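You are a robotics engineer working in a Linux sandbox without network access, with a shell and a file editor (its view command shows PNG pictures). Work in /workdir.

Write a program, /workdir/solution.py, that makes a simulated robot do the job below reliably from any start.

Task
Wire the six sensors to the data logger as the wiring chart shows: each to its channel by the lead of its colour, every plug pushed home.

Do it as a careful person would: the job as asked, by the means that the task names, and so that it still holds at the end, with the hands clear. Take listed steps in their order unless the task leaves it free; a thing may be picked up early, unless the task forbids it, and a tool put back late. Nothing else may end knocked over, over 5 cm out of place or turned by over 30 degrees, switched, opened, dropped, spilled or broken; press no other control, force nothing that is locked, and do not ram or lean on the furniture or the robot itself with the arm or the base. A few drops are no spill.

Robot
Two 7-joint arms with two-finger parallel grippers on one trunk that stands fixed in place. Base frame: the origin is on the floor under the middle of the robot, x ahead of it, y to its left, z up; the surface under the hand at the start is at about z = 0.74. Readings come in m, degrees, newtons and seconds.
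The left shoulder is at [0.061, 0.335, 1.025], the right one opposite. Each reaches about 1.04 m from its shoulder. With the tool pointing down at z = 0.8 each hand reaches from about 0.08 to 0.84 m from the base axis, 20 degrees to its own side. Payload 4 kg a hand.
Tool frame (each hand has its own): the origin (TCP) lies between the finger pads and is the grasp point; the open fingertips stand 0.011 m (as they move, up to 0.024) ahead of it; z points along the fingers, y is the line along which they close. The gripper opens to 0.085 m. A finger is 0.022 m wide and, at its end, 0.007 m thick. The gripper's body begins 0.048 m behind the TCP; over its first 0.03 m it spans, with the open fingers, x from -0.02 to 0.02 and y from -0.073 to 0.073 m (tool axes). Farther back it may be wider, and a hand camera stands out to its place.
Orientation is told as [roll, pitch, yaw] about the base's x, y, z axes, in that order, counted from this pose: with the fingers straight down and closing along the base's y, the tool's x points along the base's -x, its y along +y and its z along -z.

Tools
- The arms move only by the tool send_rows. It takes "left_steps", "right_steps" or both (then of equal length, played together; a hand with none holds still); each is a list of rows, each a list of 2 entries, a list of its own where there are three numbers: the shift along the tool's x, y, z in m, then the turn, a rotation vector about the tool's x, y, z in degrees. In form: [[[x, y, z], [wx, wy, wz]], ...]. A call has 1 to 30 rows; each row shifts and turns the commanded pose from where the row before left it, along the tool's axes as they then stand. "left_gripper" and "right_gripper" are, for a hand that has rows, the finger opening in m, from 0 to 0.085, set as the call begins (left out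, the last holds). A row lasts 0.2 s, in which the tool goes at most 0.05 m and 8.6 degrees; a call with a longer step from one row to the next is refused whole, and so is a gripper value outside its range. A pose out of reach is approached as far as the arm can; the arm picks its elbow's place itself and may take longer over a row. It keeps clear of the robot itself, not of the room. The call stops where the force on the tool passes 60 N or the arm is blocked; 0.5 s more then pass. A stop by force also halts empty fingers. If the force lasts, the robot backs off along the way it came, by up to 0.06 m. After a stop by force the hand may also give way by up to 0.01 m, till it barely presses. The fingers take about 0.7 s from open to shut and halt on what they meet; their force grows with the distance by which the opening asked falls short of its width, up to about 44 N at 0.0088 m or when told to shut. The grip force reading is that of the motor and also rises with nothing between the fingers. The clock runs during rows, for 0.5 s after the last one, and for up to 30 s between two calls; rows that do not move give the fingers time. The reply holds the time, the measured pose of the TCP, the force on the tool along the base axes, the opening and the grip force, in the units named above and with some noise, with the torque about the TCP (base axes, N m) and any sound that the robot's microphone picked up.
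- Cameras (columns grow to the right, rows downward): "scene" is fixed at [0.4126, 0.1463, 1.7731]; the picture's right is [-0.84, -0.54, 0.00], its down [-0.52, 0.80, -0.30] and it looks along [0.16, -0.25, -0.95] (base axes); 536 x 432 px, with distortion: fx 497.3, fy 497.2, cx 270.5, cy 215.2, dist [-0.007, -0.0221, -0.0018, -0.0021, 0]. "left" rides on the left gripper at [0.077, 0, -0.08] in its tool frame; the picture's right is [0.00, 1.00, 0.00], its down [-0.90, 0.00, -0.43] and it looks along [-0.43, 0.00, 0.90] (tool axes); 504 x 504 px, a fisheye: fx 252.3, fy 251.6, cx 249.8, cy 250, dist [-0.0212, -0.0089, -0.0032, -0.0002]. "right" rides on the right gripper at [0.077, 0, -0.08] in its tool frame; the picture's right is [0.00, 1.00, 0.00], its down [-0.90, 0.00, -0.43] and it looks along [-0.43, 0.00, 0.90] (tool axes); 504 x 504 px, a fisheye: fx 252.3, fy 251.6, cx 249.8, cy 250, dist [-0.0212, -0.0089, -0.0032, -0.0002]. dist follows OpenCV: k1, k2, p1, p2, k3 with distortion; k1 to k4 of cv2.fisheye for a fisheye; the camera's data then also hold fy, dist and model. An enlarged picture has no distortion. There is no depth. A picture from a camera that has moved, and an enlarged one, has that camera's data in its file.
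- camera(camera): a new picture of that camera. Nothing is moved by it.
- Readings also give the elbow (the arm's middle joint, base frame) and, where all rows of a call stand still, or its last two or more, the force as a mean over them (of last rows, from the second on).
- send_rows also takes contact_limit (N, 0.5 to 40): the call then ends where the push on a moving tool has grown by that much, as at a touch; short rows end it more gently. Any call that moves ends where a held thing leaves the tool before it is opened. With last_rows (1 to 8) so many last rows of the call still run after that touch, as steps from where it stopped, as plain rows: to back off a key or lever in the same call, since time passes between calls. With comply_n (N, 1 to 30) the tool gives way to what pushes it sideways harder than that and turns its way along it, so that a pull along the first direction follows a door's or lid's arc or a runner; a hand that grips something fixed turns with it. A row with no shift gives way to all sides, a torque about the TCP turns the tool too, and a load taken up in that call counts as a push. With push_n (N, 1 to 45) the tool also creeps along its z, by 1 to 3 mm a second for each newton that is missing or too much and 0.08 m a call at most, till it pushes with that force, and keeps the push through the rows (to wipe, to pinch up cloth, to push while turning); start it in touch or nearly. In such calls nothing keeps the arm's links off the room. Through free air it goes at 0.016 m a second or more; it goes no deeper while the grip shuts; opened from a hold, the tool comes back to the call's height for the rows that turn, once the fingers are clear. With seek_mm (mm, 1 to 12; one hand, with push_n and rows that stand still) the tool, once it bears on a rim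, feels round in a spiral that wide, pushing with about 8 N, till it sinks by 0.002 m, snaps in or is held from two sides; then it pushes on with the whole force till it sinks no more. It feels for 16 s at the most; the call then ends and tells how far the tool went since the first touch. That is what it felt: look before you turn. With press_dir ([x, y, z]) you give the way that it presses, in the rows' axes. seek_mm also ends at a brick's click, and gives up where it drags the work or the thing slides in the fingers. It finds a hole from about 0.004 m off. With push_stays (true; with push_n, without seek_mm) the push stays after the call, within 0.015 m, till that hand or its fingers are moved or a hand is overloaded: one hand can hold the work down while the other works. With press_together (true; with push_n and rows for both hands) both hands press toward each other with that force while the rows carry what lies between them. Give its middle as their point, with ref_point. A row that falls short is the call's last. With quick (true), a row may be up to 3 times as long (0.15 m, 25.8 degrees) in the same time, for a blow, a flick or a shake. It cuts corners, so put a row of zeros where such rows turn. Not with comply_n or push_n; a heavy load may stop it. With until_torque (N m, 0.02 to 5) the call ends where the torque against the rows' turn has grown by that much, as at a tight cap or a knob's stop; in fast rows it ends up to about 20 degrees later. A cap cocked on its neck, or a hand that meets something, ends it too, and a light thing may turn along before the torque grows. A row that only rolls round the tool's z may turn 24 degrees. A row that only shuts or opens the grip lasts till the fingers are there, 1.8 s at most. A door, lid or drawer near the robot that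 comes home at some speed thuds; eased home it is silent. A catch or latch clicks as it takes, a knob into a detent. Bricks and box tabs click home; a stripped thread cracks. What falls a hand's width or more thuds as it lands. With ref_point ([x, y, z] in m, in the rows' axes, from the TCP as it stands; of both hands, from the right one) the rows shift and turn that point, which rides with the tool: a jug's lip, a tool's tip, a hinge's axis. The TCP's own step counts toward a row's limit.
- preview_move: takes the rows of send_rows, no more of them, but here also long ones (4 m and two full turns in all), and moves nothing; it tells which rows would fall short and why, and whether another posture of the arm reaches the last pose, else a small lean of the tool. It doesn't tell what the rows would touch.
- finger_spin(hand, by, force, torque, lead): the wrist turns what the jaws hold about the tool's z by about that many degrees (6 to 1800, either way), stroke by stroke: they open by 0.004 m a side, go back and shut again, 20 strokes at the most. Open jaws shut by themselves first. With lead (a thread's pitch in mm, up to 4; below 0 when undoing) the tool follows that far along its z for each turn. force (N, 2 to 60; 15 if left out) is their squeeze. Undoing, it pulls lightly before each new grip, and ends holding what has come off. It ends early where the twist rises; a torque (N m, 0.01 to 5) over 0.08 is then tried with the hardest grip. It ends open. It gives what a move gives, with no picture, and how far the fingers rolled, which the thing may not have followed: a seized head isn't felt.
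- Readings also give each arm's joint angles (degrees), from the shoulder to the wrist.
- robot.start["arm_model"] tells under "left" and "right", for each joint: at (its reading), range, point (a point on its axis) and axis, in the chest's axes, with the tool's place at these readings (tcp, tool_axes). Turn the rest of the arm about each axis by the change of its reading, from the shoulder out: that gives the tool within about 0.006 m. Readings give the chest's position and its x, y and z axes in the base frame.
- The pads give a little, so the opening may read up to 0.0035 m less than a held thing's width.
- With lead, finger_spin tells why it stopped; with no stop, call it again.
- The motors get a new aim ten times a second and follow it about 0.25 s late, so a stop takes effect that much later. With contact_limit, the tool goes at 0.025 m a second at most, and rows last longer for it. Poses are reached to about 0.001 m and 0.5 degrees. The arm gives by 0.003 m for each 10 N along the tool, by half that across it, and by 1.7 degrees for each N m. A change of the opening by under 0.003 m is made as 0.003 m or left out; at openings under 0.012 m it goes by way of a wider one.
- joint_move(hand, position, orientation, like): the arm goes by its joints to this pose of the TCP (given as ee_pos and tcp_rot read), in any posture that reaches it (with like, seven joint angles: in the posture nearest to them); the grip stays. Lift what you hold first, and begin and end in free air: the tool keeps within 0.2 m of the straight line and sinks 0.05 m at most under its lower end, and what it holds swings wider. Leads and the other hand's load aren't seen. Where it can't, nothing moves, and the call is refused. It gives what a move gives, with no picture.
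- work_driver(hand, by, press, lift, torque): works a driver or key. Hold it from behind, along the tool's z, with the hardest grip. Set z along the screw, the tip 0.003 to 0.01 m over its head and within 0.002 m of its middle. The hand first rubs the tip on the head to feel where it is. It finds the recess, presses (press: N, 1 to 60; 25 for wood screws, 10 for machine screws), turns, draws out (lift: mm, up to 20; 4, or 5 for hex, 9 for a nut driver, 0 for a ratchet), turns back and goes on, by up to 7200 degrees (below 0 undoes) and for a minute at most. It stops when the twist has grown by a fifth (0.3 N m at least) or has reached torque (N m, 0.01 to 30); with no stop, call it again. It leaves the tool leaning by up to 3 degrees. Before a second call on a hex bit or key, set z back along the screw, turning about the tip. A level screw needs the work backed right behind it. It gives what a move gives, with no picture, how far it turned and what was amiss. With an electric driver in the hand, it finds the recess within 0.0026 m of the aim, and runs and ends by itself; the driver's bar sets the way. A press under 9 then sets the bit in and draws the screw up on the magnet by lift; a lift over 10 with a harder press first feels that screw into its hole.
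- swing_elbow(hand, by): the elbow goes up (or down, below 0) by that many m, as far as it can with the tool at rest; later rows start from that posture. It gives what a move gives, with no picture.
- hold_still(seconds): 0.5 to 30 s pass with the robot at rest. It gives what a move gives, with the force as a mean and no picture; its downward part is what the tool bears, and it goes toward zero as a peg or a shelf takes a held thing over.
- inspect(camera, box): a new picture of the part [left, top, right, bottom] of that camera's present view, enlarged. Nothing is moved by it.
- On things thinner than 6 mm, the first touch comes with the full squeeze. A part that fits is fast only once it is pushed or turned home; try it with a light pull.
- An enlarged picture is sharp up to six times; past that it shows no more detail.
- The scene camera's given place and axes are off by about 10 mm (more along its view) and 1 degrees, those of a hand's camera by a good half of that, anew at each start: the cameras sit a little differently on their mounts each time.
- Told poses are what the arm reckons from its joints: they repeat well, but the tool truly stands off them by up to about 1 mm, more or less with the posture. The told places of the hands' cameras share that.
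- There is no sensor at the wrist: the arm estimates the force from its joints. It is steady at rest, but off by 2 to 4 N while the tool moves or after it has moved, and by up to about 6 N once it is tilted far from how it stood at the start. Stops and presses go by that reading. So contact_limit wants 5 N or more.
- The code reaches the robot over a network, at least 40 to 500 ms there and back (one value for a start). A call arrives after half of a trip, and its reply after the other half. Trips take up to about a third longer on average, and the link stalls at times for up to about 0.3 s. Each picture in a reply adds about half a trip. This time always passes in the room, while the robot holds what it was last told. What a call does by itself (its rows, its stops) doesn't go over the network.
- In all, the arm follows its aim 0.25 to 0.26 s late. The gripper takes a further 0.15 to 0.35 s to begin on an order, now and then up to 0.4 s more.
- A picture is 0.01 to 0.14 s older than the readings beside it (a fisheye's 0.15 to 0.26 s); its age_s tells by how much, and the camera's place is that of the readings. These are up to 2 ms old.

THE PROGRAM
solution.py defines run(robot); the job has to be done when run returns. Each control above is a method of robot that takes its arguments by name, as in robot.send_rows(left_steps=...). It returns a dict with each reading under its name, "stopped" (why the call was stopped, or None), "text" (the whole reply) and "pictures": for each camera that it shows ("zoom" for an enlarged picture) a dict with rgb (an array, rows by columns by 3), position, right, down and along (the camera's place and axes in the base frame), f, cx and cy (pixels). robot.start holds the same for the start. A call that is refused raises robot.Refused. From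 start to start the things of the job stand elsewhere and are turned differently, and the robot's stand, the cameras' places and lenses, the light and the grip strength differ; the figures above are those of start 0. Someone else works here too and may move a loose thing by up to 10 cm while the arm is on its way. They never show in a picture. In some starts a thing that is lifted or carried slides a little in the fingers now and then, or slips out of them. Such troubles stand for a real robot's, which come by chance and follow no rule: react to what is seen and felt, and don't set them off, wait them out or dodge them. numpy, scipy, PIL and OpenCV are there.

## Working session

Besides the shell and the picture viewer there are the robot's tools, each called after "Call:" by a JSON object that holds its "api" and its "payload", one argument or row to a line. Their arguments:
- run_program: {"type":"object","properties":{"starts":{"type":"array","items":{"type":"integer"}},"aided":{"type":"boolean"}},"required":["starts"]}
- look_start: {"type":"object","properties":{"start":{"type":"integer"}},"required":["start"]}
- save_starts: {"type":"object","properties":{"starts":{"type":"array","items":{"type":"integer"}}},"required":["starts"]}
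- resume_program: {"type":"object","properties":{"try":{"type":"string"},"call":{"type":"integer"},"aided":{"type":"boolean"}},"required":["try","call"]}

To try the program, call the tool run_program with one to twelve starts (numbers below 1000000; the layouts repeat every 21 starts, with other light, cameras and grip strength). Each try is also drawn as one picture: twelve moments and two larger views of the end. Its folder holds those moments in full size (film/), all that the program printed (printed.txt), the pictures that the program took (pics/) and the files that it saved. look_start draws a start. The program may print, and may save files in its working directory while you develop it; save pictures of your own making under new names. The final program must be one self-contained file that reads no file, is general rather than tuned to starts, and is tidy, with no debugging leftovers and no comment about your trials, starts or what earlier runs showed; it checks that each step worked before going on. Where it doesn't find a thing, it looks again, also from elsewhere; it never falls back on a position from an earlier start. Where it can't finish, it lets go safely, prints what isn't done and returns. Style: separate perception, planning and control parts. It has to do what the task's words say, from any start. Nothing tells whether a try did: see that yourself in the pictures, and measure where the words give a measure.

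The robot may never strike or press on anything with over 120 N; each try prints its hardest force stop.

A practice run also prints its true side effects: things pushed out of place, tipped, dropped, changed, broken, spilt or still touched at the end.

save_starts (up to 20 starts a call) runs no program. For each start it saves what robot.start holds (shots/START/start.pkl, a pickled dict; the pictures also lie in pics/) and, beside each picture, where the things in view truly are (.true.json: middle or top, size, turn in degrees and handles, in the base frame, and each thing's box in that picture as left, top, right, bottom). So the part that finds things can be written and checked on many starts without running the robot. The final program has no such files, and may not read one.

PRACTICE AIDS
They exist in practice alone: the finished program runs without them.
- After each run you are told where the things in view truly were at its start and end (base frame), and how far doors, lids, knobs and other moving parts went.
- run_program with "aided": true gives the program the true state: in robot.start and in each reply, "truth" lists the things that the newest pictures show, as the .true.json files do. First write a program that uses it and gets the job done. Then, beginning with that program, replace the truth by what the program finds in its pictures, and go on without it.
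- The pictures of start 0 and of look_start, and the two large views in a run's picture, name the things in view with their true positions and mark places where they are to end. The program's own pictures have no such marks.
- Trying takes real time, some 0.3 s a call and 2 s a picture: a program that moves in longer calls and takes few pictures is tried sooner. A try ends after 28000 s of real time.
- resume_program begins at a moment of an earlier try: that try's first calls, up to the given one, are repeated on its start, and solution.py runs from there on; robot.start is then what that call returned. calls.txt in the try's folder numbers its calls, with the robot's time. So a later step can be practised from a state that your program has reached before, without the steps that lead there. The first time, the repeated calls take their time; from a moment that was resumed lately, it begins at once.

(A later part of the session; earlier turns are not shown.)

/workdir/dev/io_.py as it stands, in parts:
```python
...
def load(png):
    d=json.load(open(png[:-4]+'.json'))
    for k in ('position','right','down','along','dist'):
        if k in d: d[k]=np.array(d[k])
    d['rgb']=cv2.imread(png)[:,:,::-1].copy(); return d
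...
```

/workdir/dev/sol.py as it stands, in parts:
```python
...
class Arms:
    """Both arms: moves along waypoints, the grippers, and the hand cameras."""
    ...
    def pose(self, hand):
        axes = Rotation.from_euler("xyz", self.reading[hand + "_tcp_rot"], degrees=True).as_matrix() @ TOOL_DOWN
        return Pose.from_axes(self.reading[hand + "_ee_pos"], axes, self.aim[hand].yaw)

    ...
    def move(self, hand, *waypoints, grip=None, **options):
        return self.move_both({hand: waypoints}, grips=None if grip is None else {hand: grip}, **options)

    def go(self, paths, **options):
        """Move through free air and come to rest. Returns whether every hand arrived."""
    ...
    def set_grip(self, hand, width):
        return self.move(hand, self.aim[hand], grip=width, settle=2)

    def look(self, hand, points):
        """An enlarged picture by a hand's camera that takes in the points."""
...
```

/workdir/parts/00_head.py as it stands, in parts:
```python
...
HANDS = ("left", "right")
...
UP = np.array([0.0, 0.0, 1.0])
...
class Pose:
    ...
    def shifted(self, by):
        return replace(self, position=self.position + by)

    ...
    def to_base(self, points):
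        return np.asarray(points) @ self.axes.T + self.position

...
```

```bash
cd /workdir && cat parts/35_held.py parts/40_planning.py parts/50_control.py parts/60_job.py dev/t_pick.py
```

```text
# =============================================================================
# Perception: a plug seen from close by
# =============================================================================

@dataclass
class Hold:
    """How a plug sits in the fingers: its middle in the tool frame, and the tool's pitch that makes it level."""
    centre: np.ndarray
    pitch: float

    @property
    def axis(self):
        return Pose(np.zeros(3), pitch=self.pitch).axes[0]

    def point(self, along):
        return self.centre + along * self.axis


def plug_outline(eye):
    """The edges of a plug that show from a point behind it, in the plug's frame (x along it, z up).

    Returns points on them, their tangents, and weights that give each edge an equal say.
    """
    facing, reach = np.arctan2(eye[2], eye[1]), np.hypot(eye[1], eye[2])

    def surface(along, radius, angle):
        return np.column_stack(np.broadcast_arrays(along, radius * np.cos(facing + angle), radius * np.sin(facing + angle)))

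    def rim(along, radius, first, last):
        return surface(along, radius, np.radians(np.linspace(first, last, 25)))

    def flank(rear, front, sign):
        slope = (front[1] - rear[1]) / (front[0] - rear[0])
        grazing = np.arccos(np.clip((rear[1] + slope * (eye[0] - rear[0])) / reach, -1.0, 1.0))
        return surface(*np.linspace(rear, front, 25).T, sign * grazing)

    edges = [(rim(PLUG_BODY, PLUG_RADIUS, -65, 65), 1.5), (rim(PLUG_COLLAR, COLLAR_RADIUS, -65, 65), 1.0),
             (rim(SHOULDER, PLUG_RADIUS, -70, 70), 1.0)]
    for sign in (-1, 1):
        edges += [(flank((PLUG_TAIL, RELIEF_RADII[0]), (-0.0185, RELIEF_RADII[1]), sign), 0.6),
                  (rim(PLUG_TAIL, RELIEF_RADII[0], sign * 100, sign * 130), 0.2),
                  (rim(SHOULDER, PLUG_RADIUS, sign * 80, sign * 135), 0.9)]
    weights = np.concatenate([np.full(len(points), weight) for points, weight in edges])
    return (np.vstack([points for points, _ in edges]), np.vstack([np.gradient(points, axis=0) for points, _ in edges]),
            weights / weights.sum())


def edge_slopes(view, sigma):
    """The picture's slopes along its columns and rows, on a scale that treats light and shade alike."""
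    image = blur(np.sqrt(view.rgb.astype(np.float32) + 10.0), sigma)
    return [sigma * cv2.Sobel(image, -1, *order, scale=1 / 8) for order in ((1, 0), (0, 1))]


def fit_hold(view, pose, guess):
    """Fit the held plug's outline, starting from a guess. Returns the hold and how well it fits (0 to 1)."""
    eye = pose.to_tool(view.position)
    sight = unit((guess.centre - eye) * [1.0, 0.0, 1.0])
    shifts = np.array([np.cross([0.0, 1.0, 0.0], sight), sight, [0.0, 1.0, 0.0]]) / 1000
    points, tangents, weights = plug_outline(Pose(np.zeros(3), pitch=guess.pitch).axes @ (eye - guess.centre))

    def scores(trials, slopes):
        """Each trial is a shift across, along and beside the line of sight (mm) and a change of pitch."""
        turns = Rotation.from_euler("y", guess.pitch + trials[:, 3:], degrees=True).as_matrix() @ TOOL_DOWN
        centres = (guess.centre + trials[:, :3] @ shifts)[:, None]
        pixels = view.project(pose.to_base(centres + points @ turns))
        along = unit(view.project(pose.to_base(centres + (points + tangents) @ turns)) - pixels)
        across = sample(slopes[0], pixels) * along[..., 1:] - sample(slopes[1], pixels) * along[..., :1]
        strength = np.linalg.norm(across, axis=-1)
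        return (strength / (strength + 0.5)) @ weights

    trials = np.array(list(itertools.product(np.arange(-7, 7.1, 0.7), (-5, 0, 5), np.arange(-2.4, 2.5, 0.8), np.arange(-24, 25, 4))))
    coarse, fine = edge_slopes(view, 2.5), edge_slopes(view, 1.2)
    pattern = np.array(list(itertools.product((-1, 0, 1), repeat=4))) * [0.3, 2.0, 0.2, 1.2]
    fits = []
    for best in trials[np.argsort(-scores(trials, coarse))[:3]]:
        for scale, slopes in [(1.0, coarse)] * 3 + [(0.5, fine)] * 3 + [(0.25, fine)] * 3 + [(0.1, fine)] * 3:
            values = scores(best + scale * pattern, slopes)
            best = best + scale * pattern[values.argmax()]
        fits.append((values.max(), best))
    score, best = max(fits, key=lambda fit: fit[0])
    return Hold(guess.centre + best[:3] @ shifts, guess.pitch + best[3]), float(score)


# =============================================================================
# Planning
# =============================================================================

GRASP_PITCH = -10.0
GRASP_BEHIND = 0.002
GRASP_OPENING = 0.028
HOVER_HEIGHT = 0.15
CARRY_HEIGHT = 0.08
STANDOFF = 0.022


def viewing_pose(target, distance, yaw, pitch):
    """The pose whose camera looks straight at a point."""
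    return Pose.placing(CAMERA_MOUNT + distance * CAMERA_AXES[:, 2], target, yaw, pitch)


def overview_pose(row, hand):
    return Pose(row.point(0.15, SIDE[hand] * 0.24, 0.34), row.heading)


def aside_pose(hand, busy_poses):
    """Where an idle hand waits, well away from the other one's poses."""
    side = SIDE[hand]
    y = side * max(0.25, 0.38 + max(side * pose.position[1] for pose in busy_poses))
    return Pose([0.42, y, 1.1], side * 15.0)


def grasp_pose(row, point, yaw, pitch):
    """The pose with the fingertips on the table, on both sides of a point."""
    tilt = np.radians(pitch)
    height = row.table_z + FINGERTIP * np.cos(tilt) + FINGER_HALF_WIDTH * abs(np.sin(tilt))
    return Pose.placing(np.array([0.0, 0.0, (height - point[2]) / np.cos(tilt)]), point, yaw, pitch)


def hover_pose(row, point, yaw):
    return Pose(point, yaw).at_height(row.table_z + HOVER_HEIGHT)

# =============================================================================
# Control
# =============================================================================

STILL_ROW = [[0.0, 0.0, 0.0], [0.0, 0.0, 0.0]]
MAX_ROWS = 30
WIDE_OPEN = 0.085


class Arms:
    """Both arms: moves along waypoints, the grippers, and the hand cameras."""

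    def __init__(self, robot):
        self.robot = robot
        self.reading = robot.start
        self.lens = {hand: robot.start["pictures"][hand] for hand in HANDS}
        self.mount_error = {hand: np.zeros(6) for hand in HANDS}
        self.aim = {hand: Pose(np.zeros(3)) for hand in HANDS}
        self.aim = {hand: self.pose(hand) for hand in HANDS}
        self.heard = []

    def pose(self, hand):
        axes = Rotation.from_euler("xyz", self.reading[hand + "_tcp_rot"], degrees=True).as_matrix() @ TOOL_DOWN
        return Pose.from_axes(self.reading[hand + "_ee_pos"], axes, self.aim[hand].yaw)

    def opening(self, hand):
        return self.reading[hand + "_opening"]

    @staticmethod
    def _steps(start, waypoints, step, turn):
        """The poses, one a row, that lead through the waypoints."""
        poses = [start]
        for goal in waypoints:
            last = poses[-1]
            count = max(np.linalg.norm(goal.position - last.position) / step, last.angle_to(goal) / turn)
            count = max(1, int(np.ceil(count)))
            poses += [last.towards(goal, (i + 1) / count) for i in range(count)]
        return poses

    @staticmethod
    def _rows(poses):
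        return [[a.to_tool(b.position).tolist(),
                 Rotation.from_matrix(a.axes.T @ b.axes).as_rotvec(degrees=True).tolist()]
                for a, b in zip(poses, poses[1:])]

    def _tracks(self, paths, step, turn, settle=0):
        tracks = {hand: self._steps(self.aim[hand], path, step, turn) for hand, path in paths.items()}
        length = max(len(track) for track in tracks.values()) + settle
        return {hand: track + track[-1:] * (length - len(track)) for hand, track in tracks.items()}

    def can_follow(self, paths):
        """Whether each hand could go through its waypoints."""
        tracks = self._tracks(paths, 0.5, 60.0)
        try:
            reply = self.robot.preview_move(**{hand + "_steps": self._rows(track) for hand, track in tracks.items()})
        except self.robot.Refused:
            return False
        return "fall short" not in reply["text"]

    def move_both(self, paths, step=0.045, turn=8.0, settle=0, grips=None, **options):
        """Move each hand through its waypoints. Returns why that stopped early, or None."""
        tracks = self._tracks(paths, step, turn, settle)
        length = max(len(track) for track in tracks.values())
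        options.update({hand + "_gripper": width for hand, width in (grips or {}).items()})
        for first in range(0, length - 1, MAX_ROWS):
            pieces = {hand: track[first:first + MAX_ROWS + 1] for hand, track in tracks.items()}
            self.reading = self.robot.send_rows(
                **{hand + "_steps": self._rows(piece) for hand, piece in pieces.items()}, **options)
            stopped = self.reading["stopped"]
            if self.reading.get("heard"):
                self.heard.append(str(self.reading["heard"]))
            for hand, piece in pieces.items():
                self.aim[hand] = piece[-1]
                if stopped:
                    self.aim[hand] = self.pose(hand)
            if stopped:
                return stopped
        return None

    def move(self, hand, *waypoints, grip=None, **options):
        return self.move_both({hand: waypoints}, grips=None if grip is None else {hand: grip}, **options)

    def go(self, paths, **options):
        """Move through free air and come to rest. Returns whether every hand arrived."""
        for _ in range(2):
            if self.move_both(paths, settle=2, **options):
                return False
            goals = {hand: self.aim[hand] for hand in paths}
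            astray = {hand: [goal] for hand, goal in goals.items()
                      if np.linalg.norm(self.pose(hand).position - goal.position) > 0.004
                      or self.pose(hand).angle_to(goal) > 2.5}
            if not astray:
                return True
            self.aim.update({hand: self.pose(hand) for hand in astray})
            paths = astray
        return False

    def set_grip(self, hand, width):
        return self.move(hand, self.aim[hand], grip=width, settle=2)

    def look(self, hand, points):
        """An enlarged picture by a hand's camera that takes in the points."""
        pose = self.pose(hand)
        right, down, along = (pose.axes @ CAMERA_AXES).T
        lens = dict(self.lens[hand], position=pose.to_base(CAMERA_MOUNT), right=right, down=down, along=along)
        pixels = View(lens, self.mount_error[hand]).project(points).reshape(-1, 2)
        limit = np.array(lens["rgb"].shape[1::-1])
        low, high = np.clip(pixels.min(axis=0), 0, limit), np.clip(pixels.max(axis=0), 0, limit)
        size = np.maximum(high - low, 40)
        low = np.clip((low + high - size) / 2, 0, limit - size)
        box = [int(v) for v in np.round([*low, *(low + size)])]
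        return View(self.robot.inspect(camera=hand, box=box)["pictures"]["zoom"], self.mount_error[hand])



# =============================================================================
# The job
# =============================================================================

# Looks at the row, for the left hand: (metres left of the logger's middle, distance, yaw, pitch).
CLOSE_LOOKS = [(0.29, 0.25, 0, -35), (0.26, 0.23, -15, -20), (0.27, 0.22, 40, -25),
               (0.22, 0.28, 0, -3), (0.06, 0.23, -25, -35), (0.04, 0.22, 15, -20)]
MORE_LOOKS = [(0.36, 0.28, 15, -30), (0.18, 0.26, -10, -42), (0.0, 0.28, -10, -28)]


class Job:
    def __init__(self, robot):
        self.arms = Arms(robot)
        self.row = None
        self.row_views = []

    # ---- Looking ----

    def look_from(self, hand, pose, points):
        """An enlarged picture from a pose, with the other hand out of the way. None if the pose is out of reach."""
        paths = {hand: [pose], OTHER[hand]: [aside_pose(OTHER[hand], [pose, self.arms.aim[hand]])]}
        if self.arms.can_follow(paths) and self.arms.go(paths):
            return self.arms.look(hand, points)
        return None

    def locate_row(self):
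        """The rough place of the logger's middle, from high above the bench."""
        rings = []
        for x, y in ((0.47, -0.05), (0.42, 0.05), (0.52, -0.12)):
            poses = {hand: Pose([x, y + SIDE[hand] * 0.21, 1.0], pitch=-30) for hand in HANDS}
            self.arms.go({hand: [pose] for hand, pose in poses.items()}, grips=dict.fromkeys(HANDS, WIDE_OPEN))
            for hand, pose in poses.items():
                xs, ys = (x + 0.05, x + 0.35), (pose.position[1] - 0.32, pose.position[1] + 0.32)
                view = self.arms.look(hand, [[a, b, TABLE_Z + SOCKET_HEIGHT] for a in xs for b in ys])
                rings += find_rings(view, xs, ys)
            sensors = np.array([position for kind, position in rings if kind == "sensor"]).reshape(-1, 3)
            if len(sensors) and (np.diff(np.sort(sensors[:, 1])) > 0.04).sum() == len(COLOURS) - 1:
                return np.array([np.median(sensors[:, 0]), (sensors[:, 1].min() + sensors[:, 1].max()) / 2, sensors[0, 2]])
        return None

    def survey(self):
        """Find every socket and calibrate both hand cameras."""
        middle = self.locate_row()
        if middle is None:
            return False
        sightings, pictures = [], []
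        for looks in (CLOSE_LOOKS, MORE_LOOKS):
            for hand in HANDS:
                for left, distance, yaw, pitch in looks:
                    target = middle + [0.0, SIDE[hand] * left, 0.0]
                    frame = [target + [0.0, y * distance, z] for y in (-0.6, 0.6) for z in (-0.04, 0.05)]
                    view = self.look_from(hand, viewing_pose(target, distance, SIDE[hand] * yaw, pitch), frame)
                    if view is not None:
                        pictures.append((hand, view.picture))
                        sightings += sight_rings(hand, view, target[0] + np.array([-0.03, 0.03]),
                                                 target[1] + np.array([-0.25, 0.25]))
                self.arms.go({hand: [aside_pose(hand, [Pose(middle)])]})
            solved = solve_row(sightings)
            if solved:
                self.row, self.arms.mount_error = solved
                self.row_views = [View(picture, self.arms.mount_error[hand]) for hand, picture in pictures]
                return True
        return False

    def learn_wiring(self):
        """Read the chart and give every socket its colour."""
        hands = sorted(HANDS, key=lambda hand: -SIDE[hand] * self.row.centre[1])
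        for out, left, height in ((0.04, 0.0, 0.37), (0.0, 0.04, 0.41), (0.08, -0.04, 0.42)):
            for hand in hands:
                pose = Pose(self.row.point(out, left, height), self.row.heading, -35)
                view = self.look_from(hand, pose, chart_points(self.row, step=0.01))
                chart = view and read_chart(view, self.row)
                if chart and assign_colours(self.row, chart, self.row_views):
                    return True
        return False

    def map_table(self):
        row = self.row
        self.arms.go({hand: [overview_pose(row, hand)] for hand in HANDS}, grips=dict.fromkeys(HANDS, WIDE_OPEN))
        views = [self.arms.look(hand, [row.point(out, SIDE[hand] * left) for out in (0.0, 0.36) for left in (-0.04, 0.56)])
                 for hand in HANDS]
        row.table_depth = row.table_depth or find_table_edge(row, views)
        return TableMap(row, views, (0.0, row.table_depth), (-0.6, 0.6), step=0.001)

    def map_around(self, hand, point, reach=0.06):
        out, left = self.row.out(point), self.row.left(point)
        frame = [self.row.point(out + a, left + b) for a in (-reach, reach) for b in (-reach, reach)]
        return TableMap(self.row, [self.arms.look(hand, frame)], (out - reach, out + reach),
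                        (left - reach, left + reach), step=0.0005)
import json,pickle
def run(robot):
    job=Job(robot); a=job.arms; log=open('log.txt','w'); data=[]
    def P(*x): print(*[np.round(v,4) if isinstance(v,(np.ndarray,float)) else v for v in x],file=log,flush=True)
    last={}
    insp=robot.inspect
    class R:
        Refused=robot.Refused
        def __getattr__(s,n): return getattr(robot,n)
        def inspect(s,**k):
            r=insp(**k); last['truth']=r.get('truth'); return r
    a.robot=R()
    assert job.survey(); assert job.learn_wiring(); row=job.row
    P(row.centre,''.join(s.colour[0] for s in row.sockets))
    for colour,side,kind in [('red',1,'sensor'),('orange',-1,'sensor'),('yellow',1,'channel'),('white',-1,'channel'),('green',1,'sensor'),('blue',1,'channel')]:
        m=job.map_table()
        plug=max(m.find_plugs(colour)[:2],key=lambda p:side*p.position[1])
        sock=[s for s in row.of_colour(colour) if s.kind==kind][0]
        g=grasp_pose(row,plug.position-GRASP_BEHIND*direction(plug.heading),plug.heading,GRASP_PITCH)
        ins=Pose.placing(g.to_tool(plug.position),sock.position-PLUG_COLLAR*row.inward,row.heading,GRASP_PITCH)
        hov=hover_pose(row,plug.position,plug.heading)
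        for h in sorted(HANDS,key=lambda h:-SIDE[h]*(plug.position[1]+sock.position[1])):
            o=aside_pose(OTHER[h],[g,ins])
            if a.can_follow({h:[hov,g,ins],OTHER[h]:[o]}): break
        else: P(colour,'unreachable'); continue
        P('==',colour,h,plug.position,plug.heading,plug.score,a.go({h:[hov],OTHER[h]:[o]},grips={h:GRASP_OPENING}))
        def rec(tag,v): data.append(dict(tag=tag,colour=colour,hand=h,pic=v.picture,err=a.mount_error[h],pose=vars(a.pose(h)),truth=last['truth'],sock=sock.position,held=held,opening=a.opening(h))); pickle.dump(data,open('data.pkl','wb'))
        lm=job.map_around(h,plug.position)
        ps=lm.find_plugs(colour)
        if not ps: P('gone'); continue
        p2=min(ps,key=lambda p:np.linalg.norm(p.position-plug.position))
        P('hover',p2.position-plug.position,p2.heading-plug.heading,p2.score,[ (t['centre'],t['yaw']) for t in last['truth'] or [] if t['name']==colour+' plug'],p2.position+.003*direction(p2.heading))
        plug=p2
        g=grasp_pose(row,plug.position-GRASP_BEHIND*direction(plug.heading),plug.heading,GRASP_PITCH)
        a.go({h:[g.shifted(UP*0.025)]})
        st=a.move(h,g.shifted(-UP*0.002),step=0.004,contact_limit=8,settle=1)
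        P('down',st,a.pose(h).position-g.position,np.array(a.reading[h+'_force']))
        st=a.set_grip(h,0.0)
        P('shut',st,a.pose(h).position-g.position,np.array(a.reading[h+'_force']),a.opening(h))
        held=a.pose(h).to_tool(plug.position); held[1]=0
        up=a.aim[h].shifted(UP*(CARRY_HEIGHT-PLUG_RADIUS))
        P('lift',a.go({h:[up]},step=0.02),a.opening(h),held)
        def frame():
            return a.pose(h).to_base([held+np.array([-np.cos(.17)*l,y,np.sin(.17)*l]) for l in (-0.03,0.065) for y in (-0.02,0.02)])
        rec('lift',a.look(h,frame()))
        ins=Pose.placing(held,sock.position-PLUG_COLLAR*row.inward,row.heading,GRASP_PITCH)
        stand=ins.shifted(-row.inward*(STANDOFF+PLUG_TIP-PLUG_COLLAR))
        over=stand.shifted(UP*(CARRY_HEIGHT-SOCKET_HEIGHT))
        P('carry',a.go({h:[over.shifted(-row.inward*0.04),over,stand]},step=0.03),a.opening(h),a.pose(h).position-stand.position,a.pose(h).angle_to(stand))
        v=a.look(h,frame()); rec('stand',v)
        c,r,sup=fit_ring(v,sock.kind,sock.position,row.inward)
        P('ring',c-sock.position,r,sup)
        ins=ins.shifted(c-sock.position+(stand.position-a.pose(h).position))
        a.heard.clear()
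        a.move(h,ins.shifted(-row.inward*0.012),step=0.01,settle=1)
        rec('near',a.look(h,frame()))
        for d in (-0.004,0.002,0.008,0.014):
            st=a.move(h,ins.shifted(row.inward*d),step=0.002,settle=1)
            P('push',d,st,a.pose(h).position-ins.position,a.pose(h).pitch,np.array(a.reading[h+'_force']),a.heard)
            if st or a.heard: break
        rec('in',a.look(h,frame()))
        a.move(h,a.pose(h),grip=GRASP_OPENING,settle=3)
        a.go({h:[a.aim[h].shifted(UP*0.07-0.01*row.inward)]})
    m=job.map_table()
```

```bash
cd /workdir && cat parts/20_chart.py dev/build.py dev/io_.py dev/viz.py dev/t5.py dev/t6.py; ls runs; cat runs/014_start0/log.txt
```

```text
# =============================================================================
# Perception: colours and the wiring chart
# =============================================================================

HUE = {"red": 0.0, "orange": 19.0, "yellow": 46.0, "green": 130.0, "blue": -139.0}
CHROMA = {"red": 0.68, "orange": 0.78, "yellow": 0.92, "green": 0.44, "blue": 0.65}


def colour_shares(relative):
    """How far each pixel is of each saturated colour (0 to about 1), from colours relative to a neutral ground."""
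    red, green, blue = np.moveaxis(relative, -1, 0)
    a, b = red - (green + blue) / 2, 0.866 * (green - blue)
    hue, chroma = np.degrees(np.arctan2(b, a)), np.hypot(a, b)
    distances = np.stack([np.abs(wrap(hue - h)) for h in HUE.values()])
    nearest, close = distances.argmin(axis=0), distances.min(axis=0) < 35
    return {colour: chroma / CHROMA[colour] * (close & (nearest == i)) for i, colour in enumerate(HUE)}


def label_pictures(row, socket, views):
    """A sensor's name label, once from each view that takes in all of it."""
    points = grid(socket.position, UP, np.arange(0.034, 0.019, -0.0004), row.leftward, np.arange(0.026, -0.026, -0.0004))
    return [view.sample(points).mean(axis=2) for view in views if view.covers(points).all()]


def name_likeness(label, cell):
    """How well a label's lettering matches that in a box of the chart, at its best size and place."""
    cell, best = blur(cell, 1.0), 0.0
    for width, stretch in itertools.product(np.arange(0.74, 0.88, 0.015) * cell.shape[1], (0.92, 1.06)):
        size = (int(width), int(width * stretch * label.shape[0] / label.shape[1]))
        if size[1] <= cell.shape[0]:
            pattern = blur(cv2.resize(label, size, interpolation=cv2.INTER_AREA), 1.0)
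            best = max(best, cv2.matchTemplate(cell, pattern, cv2.TM_CCOEFF_NORMED).max())
    return best


def chart_points(row, step=0.001):
    """A grid over the leaning board behind the logger, upright as one reads it."""
    upward = unit(0.5 * row.inward + 0.866 * UP)
    return grid(row.point(-0.24, 0.0, 0.17), upward, np.arange(0.13, -0.16, -step),
                row.leftward, np.arange(0.32, -0.32, -step))


def find_chart_boxes(masks):
    """Each colour's box as (column, row, width, height): the patches that stand best in one line."""
    options = []
    for mask in masks.values():
        solid = cv2.morphologyEx(mask.astype(np.uint8), cv2.MORPH_OPEN, np.ones((9, 9)))
        solid = cv2.morphologyEx(np.pad(solid, 30), cv2.MORPH_CLOSE, np.ones((1, 25)))[30:-30, 30:-30]
        stats = cv2.connectedComponentsWithStats(solid)[2][1:]
        options.append([(x + (w - 1) / 2, y + (h - 1) / 2, w, h) for x, y, w, h, _ in stats
                        if 35 < w < 90 and 2 * h < w][:6])

    def untidiness(boxes):
        x, y, width, height = np.array(boxes).T
        return np.std(y - np.polyval(np.polyfit(x, y, 1), x)) + np.std(width) + np.std(height)

    best = min(itertools.product(*options), key=untidiness, default=None)
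    return None if best is None or untidiness(best) > 8 else dict(zip(masks, np.array(best)))


def slot_options(columns):
    """The ways to see five places as a line of six, each as (misfit, slots, middle, pitch). White has the gap."""
    order = sorted(columns, key=columns.get)
    options = []
    for gap in range(len(COLOURS)):
        slots = {colour: i + (i >= gap) for i, colour in enumerate(order)}
        numbers, places = np.array(list(slots.values())) - 2.5, np.array([columns[c] for c in order])
        pitch, middle = np.polyfit(numbers, places, 1)
        options.append((np.abs(places - middle - pitch * numbers).max() / pitch, dict(slots, white=gap), middle, pitch))
    return options


def read_chart(view, row):
    """For each colour, a picture of the name in its box and its channel (from 0). None if the chart isn't clear."""
    image = view.sample(chart_points(row))
    ground = np.median(image[60:200, 220:420].reshape(-1, 3), axis=0)
    masks = {colour: share > 0.55 for colour, share in colour_shares(image / ground).items()}
    boxes = find_chart_boxes(masks)
    if boxes is None:
        return None
    x, y, width, height = np.array(list(boxes.values())).T
    line, width, height = np.polyfit(x, y, 1), np.median(width), np.median(height)
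    ends = {}
    for colour, mask in masks.items():
        rows, columns = np.nonzero(cv2.morphologyEx(mask.astype(np.uint8), cv2.MORPH_OPEN, np.ones((3, 3))))
        depth = rows - np.polyval(line, columns)
        traced = (columns > x.min()) & (columns < x.max()) & (depth > height) & (depth < 3 * width)
        if not traced.any():
            return None
        ends[colour] = columns[traced & (depth > depth[traced].max() - 5)].mean()

    def misfit(pair):
        (box_misfit, _, box_middle, _), (end_misfit, _, end_middle, end_pitch) = pair
        return box_misfit + end_misfit + 0.5 * abs(box_middle - end_middle) / end_pitch

    best = min(itertools.product(slot_options({c: box[0] for c, box in boxes.items()}), slot_options(ends)), key=misfit)
    if misfit(best) > 0.4:
        return None
    (_, places, middle, pitch), (_, channels, _, _) = best
    across, down = np.meshgrid(np.arange(-0.65, 0.65, 0.009) * width, np.arange(-0.6, -0.1, 0.009) * width)
    points, chart = chart_points(row).astype(np.float32), {}
    for colour in COLOURS:
        columns = boxes.get(colour, [middle + pitch * (places[colour] - 2.5)])[0] + across
        cell = sample(points, np.stack([columns - line[0] * down, np.polyval(line, columns) + down], axis=-1))
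        chart[colour] = (view.sample(cell).mean(axis=2), channels[colour])
    return chart


def assign_colours(row, chart, views):
    """Give every socket the colour that the chart asks for. Returns False if the names don't match."""
    sensors, channels = row.of_kind("sensor"), row.of_kind("channel")
    likeness = np.zeros((len(sensors), len(COLOURS)))
    for i, sensor in enumerate(sensors):
        for label in label_pictures(row, sensor, views):
            likeness[i] = np.maximum(likeness[i], [name_likeness(label, chart[colour][0]) for colour in COLOURS])
    pairs = linear_sum_assignment(-likeness)
    if np.sort(likeness[pairs])[1] < 0.75:
        return False
    for i, j in zip(*pairs):
        sensors[i].colour = channels[chart[COLOURS[j]][1]].colour = COLOURS[j]
    return True
import sys,glob
# usage: build.py [extra files appended]; with 'only:00,50' restricts parts
args=sys.argv[1:]; only=None
if args and args[0].startswith('only:'): only=args.pop(0)[5:].split(',')
fs=[f for f in sorted(glob.glob('/workdir/parts/*.py')) if only is None or f.split('/')[-1][:2] in only]
src=''.join(open(f).read() for f in fs)
open('/workdir/dev/sol.py','w').write(src)
for a in args: src+='\n'+open(a).read()
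open('/workdir/solution.py','w').write(src.rstrip('\n')+'\n')
compile(src,'solution.py','exec')
import json,glob,cv2,numpy as np,pickle,sys,os
sys.path.insert(0,'/workdir/dev')
np.set_printoptions(suppress=True,precision=4,linewidth=160)
def load(png):
    d=json.load(open(png[:-4]+'.json'))
    for k in ('position','right','down','along','dist'):
        if k in d: d[k]=np.array(d[k])
    d['rgb']=cv2.imread(png)[:,:,::-1].copy(); return d
def zooms(run): return sorted(glob.glob(f'/workdir/runs/{run}/pics/*zoom.png'))
def mont(ims,cols,out='/workdir/tmp/a.png',sc=1.0,rgb=True):
    ims=[np.clip(i,0,255).astype(np.uint8) for i in ims]
    ims=[np.dstack([i]*3) if i.ndim==2 else i for i in ims]
    if sc!=1: ims=[cv2.resize(i,None,fx=sc,fy=sc,interpolation=cv2.INTER_AREA if sc<1 else cv2.INTER_CUBIC) for i in ims]
    h=max(i.shape[0] for i in ims); w=max(i.shape[1] for i in ims); rows=(len(ims)+cols-1)//cols
    M=np.zeros((rows*h,cols*w,3),np.uint8)
    for k,i in enumerate(ims): M[k//cols*h:k//cols*h+i.shape[0],k%cols*w:k%cols*w+i.shape[1]]=i
    cv2.imwrite(out,M[:,:,::-1] if rgb else M)
from io_ import *
from sol import *
PAL={'red':(230,30,30),'orange':(255,140,0),'yellow':(255,240,0),'green':(0,190,60),'blue':(40,90,255),'white':(255,255,255)}
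def paint(m,plugs=(),lines=()):
    im=np.zeros(m.seen.shape+(3,),np.float32)+30*m.seen[...,None]
    for c,s in m.shares.items(): im=im+s[...,None]*np.array(PAL[c])*.85
    im=np.clip(im,0,255).astype(np.uint8).copy()
    px=lambda p:tuple(np.round((p-m.origin)@m.axes/m.step).astype(int).tolist())
    for p in plugs:
        cv2.line(im,px(p.position),px(p.position+PLUG_TIP*direction(p.heading)),(255,0,255),1)
        cv2.putText(im,'%d'%(p.score*100),px(p.position+[0,-.009,0]),0,.35,(0,255,255),1)
    for l in lines:
        for q in l[::2]: cv2.circle(im,px(q),1,(0,255,255),-1)
    return im
from viz import *
import time
ims=[]
for st in (1,2,6,7,10,15,16,18):
    pics,C,(row,err)=pickle.load(open(f'/workdir/tmp/sv{st}.pkl','rb'))
    t0=time.time(); row.table_depth=find_table_edge(row,[View(p,err[h]) for h,t,p in pics if t=='table']); print(row.table_depth,end=' ')
    m=TableMap(row,[View(p,err[h]) for h,t,p in pics if t=='table'],(0.01,0.38),(-.58,.58),0.001)
    t1=time.time()
    P=[p for c in COLOURS for p in m.find_plugs(c)]
    t2=time.time()
    T=json.load(open(glob.glob(f'/workdir/shots/{st}/pics/*scene.true.json')[0]))
    T=T if isinstance(T,list) else T['things']
    E=[]
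    for t in T:
        if 'plug' in t['name']:
            c=t['name'].split()[0]; q=np.array(t['centre'])
            p=min((p for p in P if p.colour==c),key=lambda p:np.linalg.norm(p.position-q))
            e=p.position+.003*direction(p.heading)-q
            E.append((e@direction(p.heading)*1000,e@direction(p.heading+90)*1000,(p.heading-90-t['yaw']+90)%180-90))
    E=np.array(E); print(st,len(P),round(t1-t0,2),round(t2-t1,2),E.mean(0).round(1),abs(E).max(0).round(1),min(sorted([p.score for p in P if p.colour==c])[-2] for c in COLOURS),max(sorted([0]+[p.score for p in P if p.colour==c])[-3] for c in COLOURS))
    ims.append(paint(m,P))
mont(ims[2:5]+ims[7:],1)
from io_ import *
from sol import *
import sol,time
def overlay(v,pose,h):
    eye=pose.to_tool(v.position); T=Pose(np.zeros(3),pitch=h.pitch).axes
    pts,_,_=plug_outline(T@(eye-h.centre)); px=v.project(pose.to_base(h.centre+pts@T))
    im=cv2.resize(v.rgb,None,fx=2,fy=2,interpolation=cv2.INTER_CUBIC)
    for q in px: cv2.circle(im,tuple(np.round(q*2+.5).astype(int).tolist()),1,(255,0,255),-1)
    c=int(px[:,0].mean()*2); return im[:800,c-190:c+190]
if __name__=='__main__':
  ims=[]
  for st in (0,3,10,15):
    D=pickle.load(open(f'/workdir/runs/014_start{st}/data.pkl','rb'))
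    for d in D:
        if d['tag'] not in('stand',) or d['opening']<.01: continue
        v=View(d['pic'],d['err']); pose=Pose(**d['pose']); t=time.time()
        h,s=fit_hold(v,pose,Hold(d['held'],-10.))
        print(st,d['colour'],d['hand'][0],d['tag'],(h.centre*1000).round(1),((h.centre-d['held'])*1000).round(1),round(h.pitch,1),round(s,2),round(time.time()-t,2))
        if (st,d['colour']) in ((0,'red'),(0,'yellow'),(0,'white'),(10,'green')): ims.append(overlay(v,pose,h))
  mont(ims,4)
002_start1
003_start0
004_start0
005_start0
006_start0
007_start0
008_start0
009_start0
010_start0
011_start1
011_start10
011_start12
011_start14
011_start15
011_start16
011_start7
011_start8
012_start1
012_start10
012_start14
012_start15
012_start16
012_start18
012_start2
012_start3
012_start6
012_start7
013_start1
013_start10
013_start15
013_start16
013_start18
013_start2
013_start6
013_start7
014_start0
014_start10
014_start15
014_start3
[ 0.7056 -0.1295  0.7857] rgyyrbgowbwo
== red left [ 0.5864 -0.0543  0.7477] 21.14 0.8894 True
hover [0.0013 0.001  0.    ] 1.11 0.9239 [([0.589, -0.053, 0.747], -68.0), ([0.605, -0.112, 0.747], -73.0)] [ 0.5905 -0.0522  0.7477]
down None [ 0.0004 -0.0004 -0.001 ] [1.1 1.9 4.1]
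shut None [ 0.0005 -0.0007 -0.0001] [-0.4  1.3  5.1] 0.0136
lift True 0.0136 [-0.0018  0.      0.0191]
carry True 0.0136 [-0.0003  0.0002  0.    ] 0.3104
ring [-0.      0.0001  0.0003] 0.0102 0.5167
push -0.004 None [-0.0053 -0.0005 -0.0008] -10.0 [-0.9 -0.4 -0.5] []
push 0.002 None [-0.0023 -0.0007 -0.0007] -9.6 [-8.6  0.1  3.5] []
push 0.008 None [ 0.003  -0.0005 -0.0006] -9.3 [-12.1   1.3   2.1] ['snap']
== orange right [ 0.6277 -0.2104  0.7477] -33.75 0.8755 True
hover [ 0.0003 -0.0016  0.    ] -0.36 0.9372 [] [ 0.6306 -0.2137  0.7477]
down None [-0.0011  0.0001 -0.0011] [-0.6  0.1  1.8]
shut None [-0.0008  0.0004 -0.0004] [-0.4  0.8  1.3] 0.0139
lift True 0.0139 [-0.003  0.     0.019]
carry True 0.0139 [-0.0007  0.0001 -0.0006] 0.1002
ring [ 0.     -0.0003 -0.0003] 0.0103 0.5667
push -0.004 None [-0.0069  0.0003 -0.0003] -9.8 [-5.5  1.6  0.4] []
push 0.002 None [-0.0044  0.0002  0.0001] -9.4 [-12.4   2.5   2.6] []
push 0.008 None [ 0.0008  0.0003 -0.0001] -9.3 [-15.5   1.7   2.9] ['snap']
== yellow right [ 0.6215 -0.2944  0.7477] -3.39 0.8856 True
hover [ 0.0003 -0.0005  0.    ] -0.72 0.8741 [([0.623, -0.296, 0.747], -94.0), ([0.618, -0.356, 0.747], -94.0)] [ 0.6248 -0.2951  0.7477]
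down None [-0.0008  0.     -0.0011] [-1.3 -0.9  2.6]
shut None [-0.0007  0.     -0.0005] [-0.8  0.   3.8] 0.0139
lift True 0.0139 [-0.0028  0.      0.0189]
carry True 0.0139 [-0.0002 -0.0004  0.0002] 0.2129
ring [ 0.     -0.0001  0.0003] 0.0081 0.8298
push -0.004 None [-0.0052 -0.0006 -0.0001] -9.9 [-3.4 -1.8  0.7] []
push 0.002 None [-0.0027 -0.0004  0.0001] -9.6 [-10.2  -2.7   2. ] []
push 0.008 None [ 0.0021 -0.0004  0.0002] -9.5001 [-13.3  -5.6   2.7] ['snap']
== white right [0.5345 0.0138 0.7477] -12.61 0.9125 True
hover [-0.0004 -0.      0.    ] 0.36 0.8891 [([0.547, 0.07, 0.747], -103.0), ([0.534, 0.013, 0.747], -103.0)] [0.537  0.0131 0.7477]
down None [-0.0003  0.     -0.001 ] [-0.2 -0.3  2. ]
shut None [-0.0003 -0.0001 -0.0003] [-0.3 -0.7  3.9] 0.0136
lift True 0.0136 [-0.0025  0.      0.019 ]
carry True 0.0136 [-0.0004 -0.0003 -0.0001] 0.4485
ring [-0.      0.0002 -0.0001] 0.0081 0.7447
push -0.004 None [-0.0051 -0.0002  0.0003] -9.7 [-5.2  0.6 -1.4] []
push 0.002 None [-0.0026 -0.0004  0.0002] -9.3 [-13.1  -1.3   1.1] []
push 0.008 None [ 0.0016 -0.0002  0.0003] -9.1 [-16.3  -1.6   2.6] ['snap']
== green left [0.6185 0.242  0.7477] -10.75 0.7437 True
hover [ 0.0033 -0.0011  0.    ] -1.11 0.8636 [([0.623, 0.239, 0.747], -102.0), ([0.611, 0.181, 0.747], -102.0)] [0.6248 0.2402 0.7477]
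down None [ 0.0003 -0.0014  0.    ] [1.8 1.3 6.5]
shut None [ 0.0011 -0.0037  0.0052] [-1.3 -0.9 13.8] 0.0139
lift True 0.0024 [0.0013 0.     0.024 ]
carry False 0.0017 [-0.0107  0.0349 -0.0007] 5.6795
ring [-0.      0.0002  0.0011] 0.0103 0.2667
push -0.004 None [-0.0037 -0.0005 -0.0001] -10.0 [1.1 0.9 0.7] []
push 0.002 None [ 0.0016 -0.0018  0.0007] -10.0001 [-1.6 -1.8 -1.1] []
push 0.008 None [ 0.0027 -0.0019  0.0005] -9.3 [-12.   -0.3   2.5] []
push 0.014 None [ 0.0029 -0.0019  0.0006] -8.6 [-23.3   1.6   6. ] []
== blue right [ 0.5816 -0.4016  0.7477] 28.89 0.9067 True
hover [0.001  0.0006 0.    ] 0.36 0.9253 [([0.583, -0.401, 0.747], -61.0), ([0.612, -0.453, 0.747], -61.0)] [ 0.5852 -0.3995  0.7477]
down None [ 0.      0.0001 -0.001 ] [-0.6  0.3  3.7]
shut None [-0.0001  0.0006 -0.0004] [-0.3  0.9  4.8] 0.0139
lift True 0.0139 [-0.0019  0.      0.0188]
carry True 0.0139 [-0.0006  0.0006  0.0002] 0.2785
ring [-0.      0.0001 -0.0002] 0.0081 0.9362
push -0.004 None [-0.0053  0.0003  0.0004] -9.7 [-3.1 -0.4  0.9] []
push 0.002 None [-0.0022  0.0004  0.0007] -9.4001 [-8.8 -2.3  3. ] []
push 0.008 None [0.0024 0.0004 0.0007] -9.2001 [-14.   -3.7   3.2] ['snap']
```

View /workdir/start0/pics/000_scene.png

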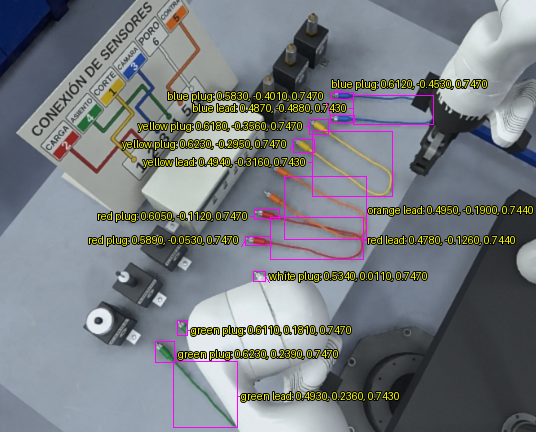

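```bash
cd /workdir && ls runs/014_start0 && sed -n 150,175p runs/014_start0/calls.txt | cut -c1-260; cat runs/014_start0/printed.txt | head -20
```

```text
calls.txt
data.pkl
film
film.png
log.txt
pics
printed.txt
solution.py
150 190.4 s send_rows
151 191.9 s send_rows
152 194.1 s send_rows
153 194.3 s inspect
154 194.5 s inspect
155 195.0 s preview_move
156 197.1 s send_rows
157 197.2 s inspect
158 199.0 s send_rows
159 201.2 s send_rows
160 203.3 s send_rows
161 205.1 s send_rows
162 205.3 s inspect
163 209.2 s send_rows
164 209.3 s inspect
165 210.7 s send_rows
166 210.8 s inspect
167 212.9 s send_rows
168 214.3 s send_rows
169 215.8 s send_rows
170 215.9 s inspect
171 217.4 s send_rows
172 218.8 s send_rows
173 221.5 s send_rows
174 221.6 s inspect
175 221.8 s inspect
```

```bash
cd /workdir && python -c "
import pickle,numpy as np
s=pickle.load(open('shots/0/start.pkl','rb'))
print(s.keys())
m=s['arm_model']
import pprint; pprint.pprint(m['left'],width=200); print(m.keys())
"
```

```text
dict_keys(['stopped', 'text', 'time_s', 'left_ee_pos', 'left_tcp_rot', 'left_force', 'left_wrist_torque', 'left_opening', 'left_grip_force', 'left_joint angles', 'left_elbow', 'right_ee_pos', 'right_tcp_rot', 'right_force', 'right_wrist_torque', 'right_opening', 'right_grip_force', 'right_joint angles', 'right_elbow', 'chest position', 'chest axes', 'pictures', 'arm_model'])
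{'at': [6.74, 19.02, -30.37, 78.95, 9.53, 84.51, 143.34],
 'axis': [[0.0, 0.0, -1.0], [0.1174, 0.9931, 0.0], [0.3236, -0.0382, 0.9454], [0.5759, 0.8007, -0.1648], [0.7988, -0.5941, -0.0948], [0.5968, 0.8024, 0.0], [0.0008, -0.0006, -1.0]],
 'point': [[0.06, 0.33, -0.1284], [0.0606, 0.3353, 0.0], [0.1295, 0.3336, 0.1989], [0.1939, 0.3205, 0.3988], [0.3567, 0.1915, 0.3801], [0.4412, 0.1285, 0.3701], [0.4412, 0.1282, 0.2026]],
 'range': [[-175.0, 175.0], [-126.0, 126.0], [-175.0, 175.0], [2.0, 145.0], [-175.0, 175.0], [-117.0, 117.0], [-175.0, 175.0]],
 'slides': [False, False, False, False, False, False, False],
 'tcp': [0.4413, 0.1281, 0.0606],
 'tool_axes': [[-1.0, -0.0004, -0.0008], [-0.0004, 1.0, -0.0006], [0.0008, -0.0006, -1.0]]}
dict_keys(['left', 'right'])
```

```bash
cd /workdir && cat > dev/t_res.py <<'EOF'
def run(robot):
    a=Arms(robot); h='left'
    def P(tag):
        r=a.reading; print(tag,np.round(a.pose(h).position,4),np.round([a.pose(h).yaw,a.pose(h).pitch,a.pose(h).roll],1),r[h+'_joint angles'],r[h+'_force'],r[h+'_elbow'],r[h+'_opening'],r['stopped'])
    P('start')
    g=a.aim[h].shifted(-UP*0.025)
    a.move(h,g.shifted(-UP*0.002),step=0.004,contact_limit=8,settle=1); P('down')
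    print(a.reading['text'][:600])
    a.look(h,a.pose(h).to_base([[x,y,0.02] for x in (-0.04,0.04) for y in (-0.04,0.04)]))
    a.set_grip(h,0.0); P('shut')
    a.look(h,a.pose(h).to_base([[x,y,0.02] for x in (-0.04,0.04) for y in (-0.04,0.04)]))
    robot.camera(camera='scene')
    a.go({h:[a.aim[h].shifted(UP*0.02)]},step=0.02); P('lift')
    a.look(h,a.pose(h).to_base([[x,y,0.02] for x in (-0.04,0.04) for y in (-0.04,0.04)]))
    a.go({h:[a.aim[h].shifted(UP*0.05)]},step=0.02); P('lift')
    a.look(h,a.pose(h).to_base([[x,y,0.02] for x in (-0.04,0.04) for y in (-0.04,0.04)]))
EOF
python dev/build.py dev/t_res.py
```

```text
(no output)
```

Call:
{"api": "resume_program", "payload": {
  "try": "014_start0",
  "call": 158
}}

```text
start 0: the program crashed; ended at 199 s after 0 calls; force stops 0; side effects: none; picture: runs/015_start0/film.png
truly, at the start (base frame, m): red lead middle [0.478, -0.126, 0.744]; red plug middle [0.589, -0.053, 0.747], turned -68.0 degrees; red plug middle [0.605, -0.112, 0.747], turned -73.0 degrees; green lead middle [0.493, 0.236, 0.743]; green plug middle [0.623, 0.239, 0.747], turned -102.0 degrees; green plug middle [0.611, 0.181, 0.747], turned -102.0 degrees; yellow lead middle [0.494, -0.316, 0.743]; yellow plug middle [0.623, -0.295, 0.747], turned -94.0 degrees; yellow plug middle [0.618, -0.356, 0.747], turned -94.0 degrees; blue lead middle [0.487, -0.488, 0.743]; blue plug middle [0.583, -0.401, 0.747], turned -61.0 degrees; blue plug middle [0.612, -0.453, 0.747], turned -61.0 degrees; white lead middle [0.417, 0.069, 0.743]; white plug middle [0.547, 0.07, 0.747], turned -103.0 degrees; white plug middle [0.534, 0.011, 0.747], turned -103.0 degrees; orange lead middle [0.495, -0.19, 0.744]
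truly, at the end (base frame, m): red lead middle [0.574, 0.15, 0.755]; red plug middle [0.687, 0.251, 0.784], turned -93.0 degrees; red plug middle [0.655, 0.008, 0.747], turned -121.0 degrees; green lead middle [0.488, 0.235, 0.743]; green plug middle [0.615, 0.245, 0.747], turned -100.0 degrees; green plug middle [0.611, 0.18, 0.747], turned -103.0 degrees; yellow lead middle [0.563, -0.159, 0.753]; yellow plug middle [0.688, -0.03, 0.785], turned -90.0 degrees; yellow plug middle [0.614, -0.349, 0.747], turned -146.0 degrees; blue lead middle [0.487, -0.488, 0.743]; blue plug middle [0.583, -0.401, 0.747], turned -61.0 degrees; blue plug middle [0.612, -0.453, 0.747], turned -61.0 degrees; white lead middle [0.526, -0.163, 0.753]; white plug middle [0.54, 0.014, 0.747], turned -30.0 degrees; white plug middle [0.687, -0.23, 0.785], turned -90.0 degrees; orange lead middle [0.552, -0.371, 0.753]
Traceback (most recent call last):
  File "solution.py", line 959, in run
    a=Arms(robot); h='left'
  File "solution.py", line 768, in __init__
    self.lens = {hand: robot.start["pictures"][hand] for hand in HANDS}
                       ~~~~~~~~~~~~~~~~~~~~~~~^^^^^^
KeyError: 'left'
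```

```bash
cd /workdir && python - <<'EOF'
s=open('dev/t_res.py').read()
s=s.replace("    a=Arms(robot)","    robot.start['pictures'].update({h:robot.camera(camera=h)['pictures'][h] for h in HANDS})\n    a=Arms(robot)")
s=s.replace("    P('start')\n","    P('start')\n    a.look(h,a.pose(h).to_base([[x,y,0.045] for x in (-0.06,0.06) for y in (-0.06,0.06)]))\n")
open('dev/t_res.py','w').write(s)
EOF
python dev/build.py dev/t_res.py
```

```text
(no output)
```

Call:
{"api": "resume_program", "payload": {
  "try": "014_start0",
  "call": 158
}}

```text
start 0: the program ran to its end; ended at 208 s after 12 calls; force stops 0; side effects: none; picture: runs/016_start0/film.png
truly, at the start (base frame, m): red lead middle [0.478, -0.126, 0.744]; red plug middle [0.589, -0.053, 0.747], turned -68.0 degrees; red plug middle [0.605, -0.112, 0.747], turned -73.0 degrees; green lead middle [0.493, 0.236, 0.743]; green plug middle [0.623, 0.239, 0.747], turned -102.0 degrees; green plug middle [0.611, 0.181, 0.747], turned -102.0 degrees; yellow lead middle [0.494, -0.316, 0.743]; yellow plug middle [0.623, -0.295, 0.747], turned -94.0 degrees; yellow plug middle [0.618, -0.356, 0.747], turned -94.0 degrees; blue lead middle [0.487, -0.488, 0.743]; blue plug middle [0.583, -0.401, 0.747], turned -61.0 degrees; blue plug middle [0.612, -0.453, 0.747], turned -61.0 degrees; white lead middle [0.417, 0.069, 0.743]; white plug middle [0.547, 0.07, 0.747], turned -103.0 degrees; white plug middle [0.534, 0.011, 0.747], turned -103.0 degrees; orange lead middle [0.495, -0.19, 0.744]
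truly, at the end (base frame, m): red lead middle [0.574, 0.15, 0.755]; red plug middle [0.687, 0.251, 0.784], turned -93.0 degrees; red plug middle [0.655, 0.008, 0.747], turned -121.0 degrees; green lead middle [0.488, 0.235, 0.743]; green plug middle [0.615, 0.245, 0.747], turned -100.0 degrees; green plug middle [0.611, 0.18, 0.747], turned -103.0 degrees; yellow lead middle [0.563, -0.159, 0.753]; yellow plug middle [0.688, -0.03, 0.785], turned -90.0 degrees; yellow plug middle [0.614, -0.349, 0.747], turned -146.0 degrees; blue lead middle [0.487, -0.488, 0.743]; blue plug middle [0.583, -0.401, 0.747], turned -61.0 degrees; blue plug middle [0.612, -0.453, 0.747], turned -61.0 degrees; white lead middle [0.526, -0.163, 0.753]; white plug middle [0.54, 0.014, 0.747], turned -30.0 degrees; white plug middle [0.687, -0.23, 0.785], turned -90.0 degrees; orange lead middle [0.552, -0.371, 0.753]
start [0.42   0.2706 1.1001] [15.  -0.2  0.1] [-33.5, 12.6, -53.5, 87.6, 10.3, 84.8, 144.8] [1.4, 0.3, 0.7] [0.128, 0.384, 1.4371] 0.0853 None
down [0.4195 0.2708 1.0731] [15.  -0.1  0.1] [-33.4, 13.2, -53.1, 92.1, 10.8, 80.0, 144.2] [2.2, 0.3, -0.4] [0.1318, 0.3871, 1.436] 0.0853 None
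time_s: 201.9
left_ee_pos: [0.4195, 0.2708, 1.0731]
left_tcp_rot: [0.1, -0.1, 15.0]
left_force: [2.2, 0.3, -0.4]
left_wrist_torque: [-0.21, 0.06, -0.08]
left_opening: 0.0853
left_grip_force: 0.0
left_joint angles: [-33.4, 13.2, -53.1, 92.1, 10.8, 80.0, 144.2]
left_elbow: [0.1318, 0.3871, 1.436]
right_ee_pos: [0.5784, -0.4035, 0.7917]
right_tcp_rot: [0.0, -9.8, 29.4]
right_force: [0.7, 1.2, -0.5]
right_wrist_torque: [-0.12, 0.04, 0.04]
right_opening: 0.0279
right_grip_force: 0.0
right_joint angles: [-48.8, 67.6, -72.7, 96.6, 70.7, 61.9, 167.7]
right_elbow: [0.3071, -0.6271, 1.1911]
left joints 
shut [0.4195 0.2707 1.0733] [15.  -0.2  0.1] [-33.4, 13.2, -53.1, 92.1, 10.8, 80.0, 144.2] [2.1, 0.2, -0.4] [0.1318, 0.3871, 1.436] 0.0 None
lift [0.4194 0.2709 1.0936] [15.  -0.2  0.1] [-33.5, 12.5, -53.2, 88.8, 10.2, 83.6, 144.8] [1.3, -0.6, -0.9] [0.1279, 0.384, 1.4369] 0.0 None
lift [0.4206 0.2708 1.1433] [15.  -0.2  0.1] [-32.6, 12.1, -53.2, 80.0, 9.9, 92.5, 145.5] [0.9, -0.8, 0.4] [0.1261, 0.382, 1.4369] 0.0 None
```

```bash
cd /workdir && sed -n 126,152p runs/014_start0/calls.txt | tr '\n' ';'
```

```text
126 156.8 s inspect;127 158.3 s send_rows;128 159.8 s send_rows;129 162.4 s send_rows;130 162.5 s inspect;131 162.7 s inspect;132 163.3 s preview_move;133 165.5 s send_rows;134 165.7 s inspect;135 167.5 s send_rows;136 169.7 s send_rows;137 172.7 s send_rows;138 174.5 s send_rows;139 174.6 s inspect;140 177.2 s send_rows;141 179.1 s send_rows;142 179.2 s inspect;143 181.8 s send_rows;144 181.9 s inspect;145 184.4 s send_rows;146 185.9 s send_rows;147 187.3 s send_rows;148 188.8 s send_rows;149 188.9 s inspect;150 190.4 s send_rows;151 191.9 s send_rows;152 194.1 s send_rows;
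```

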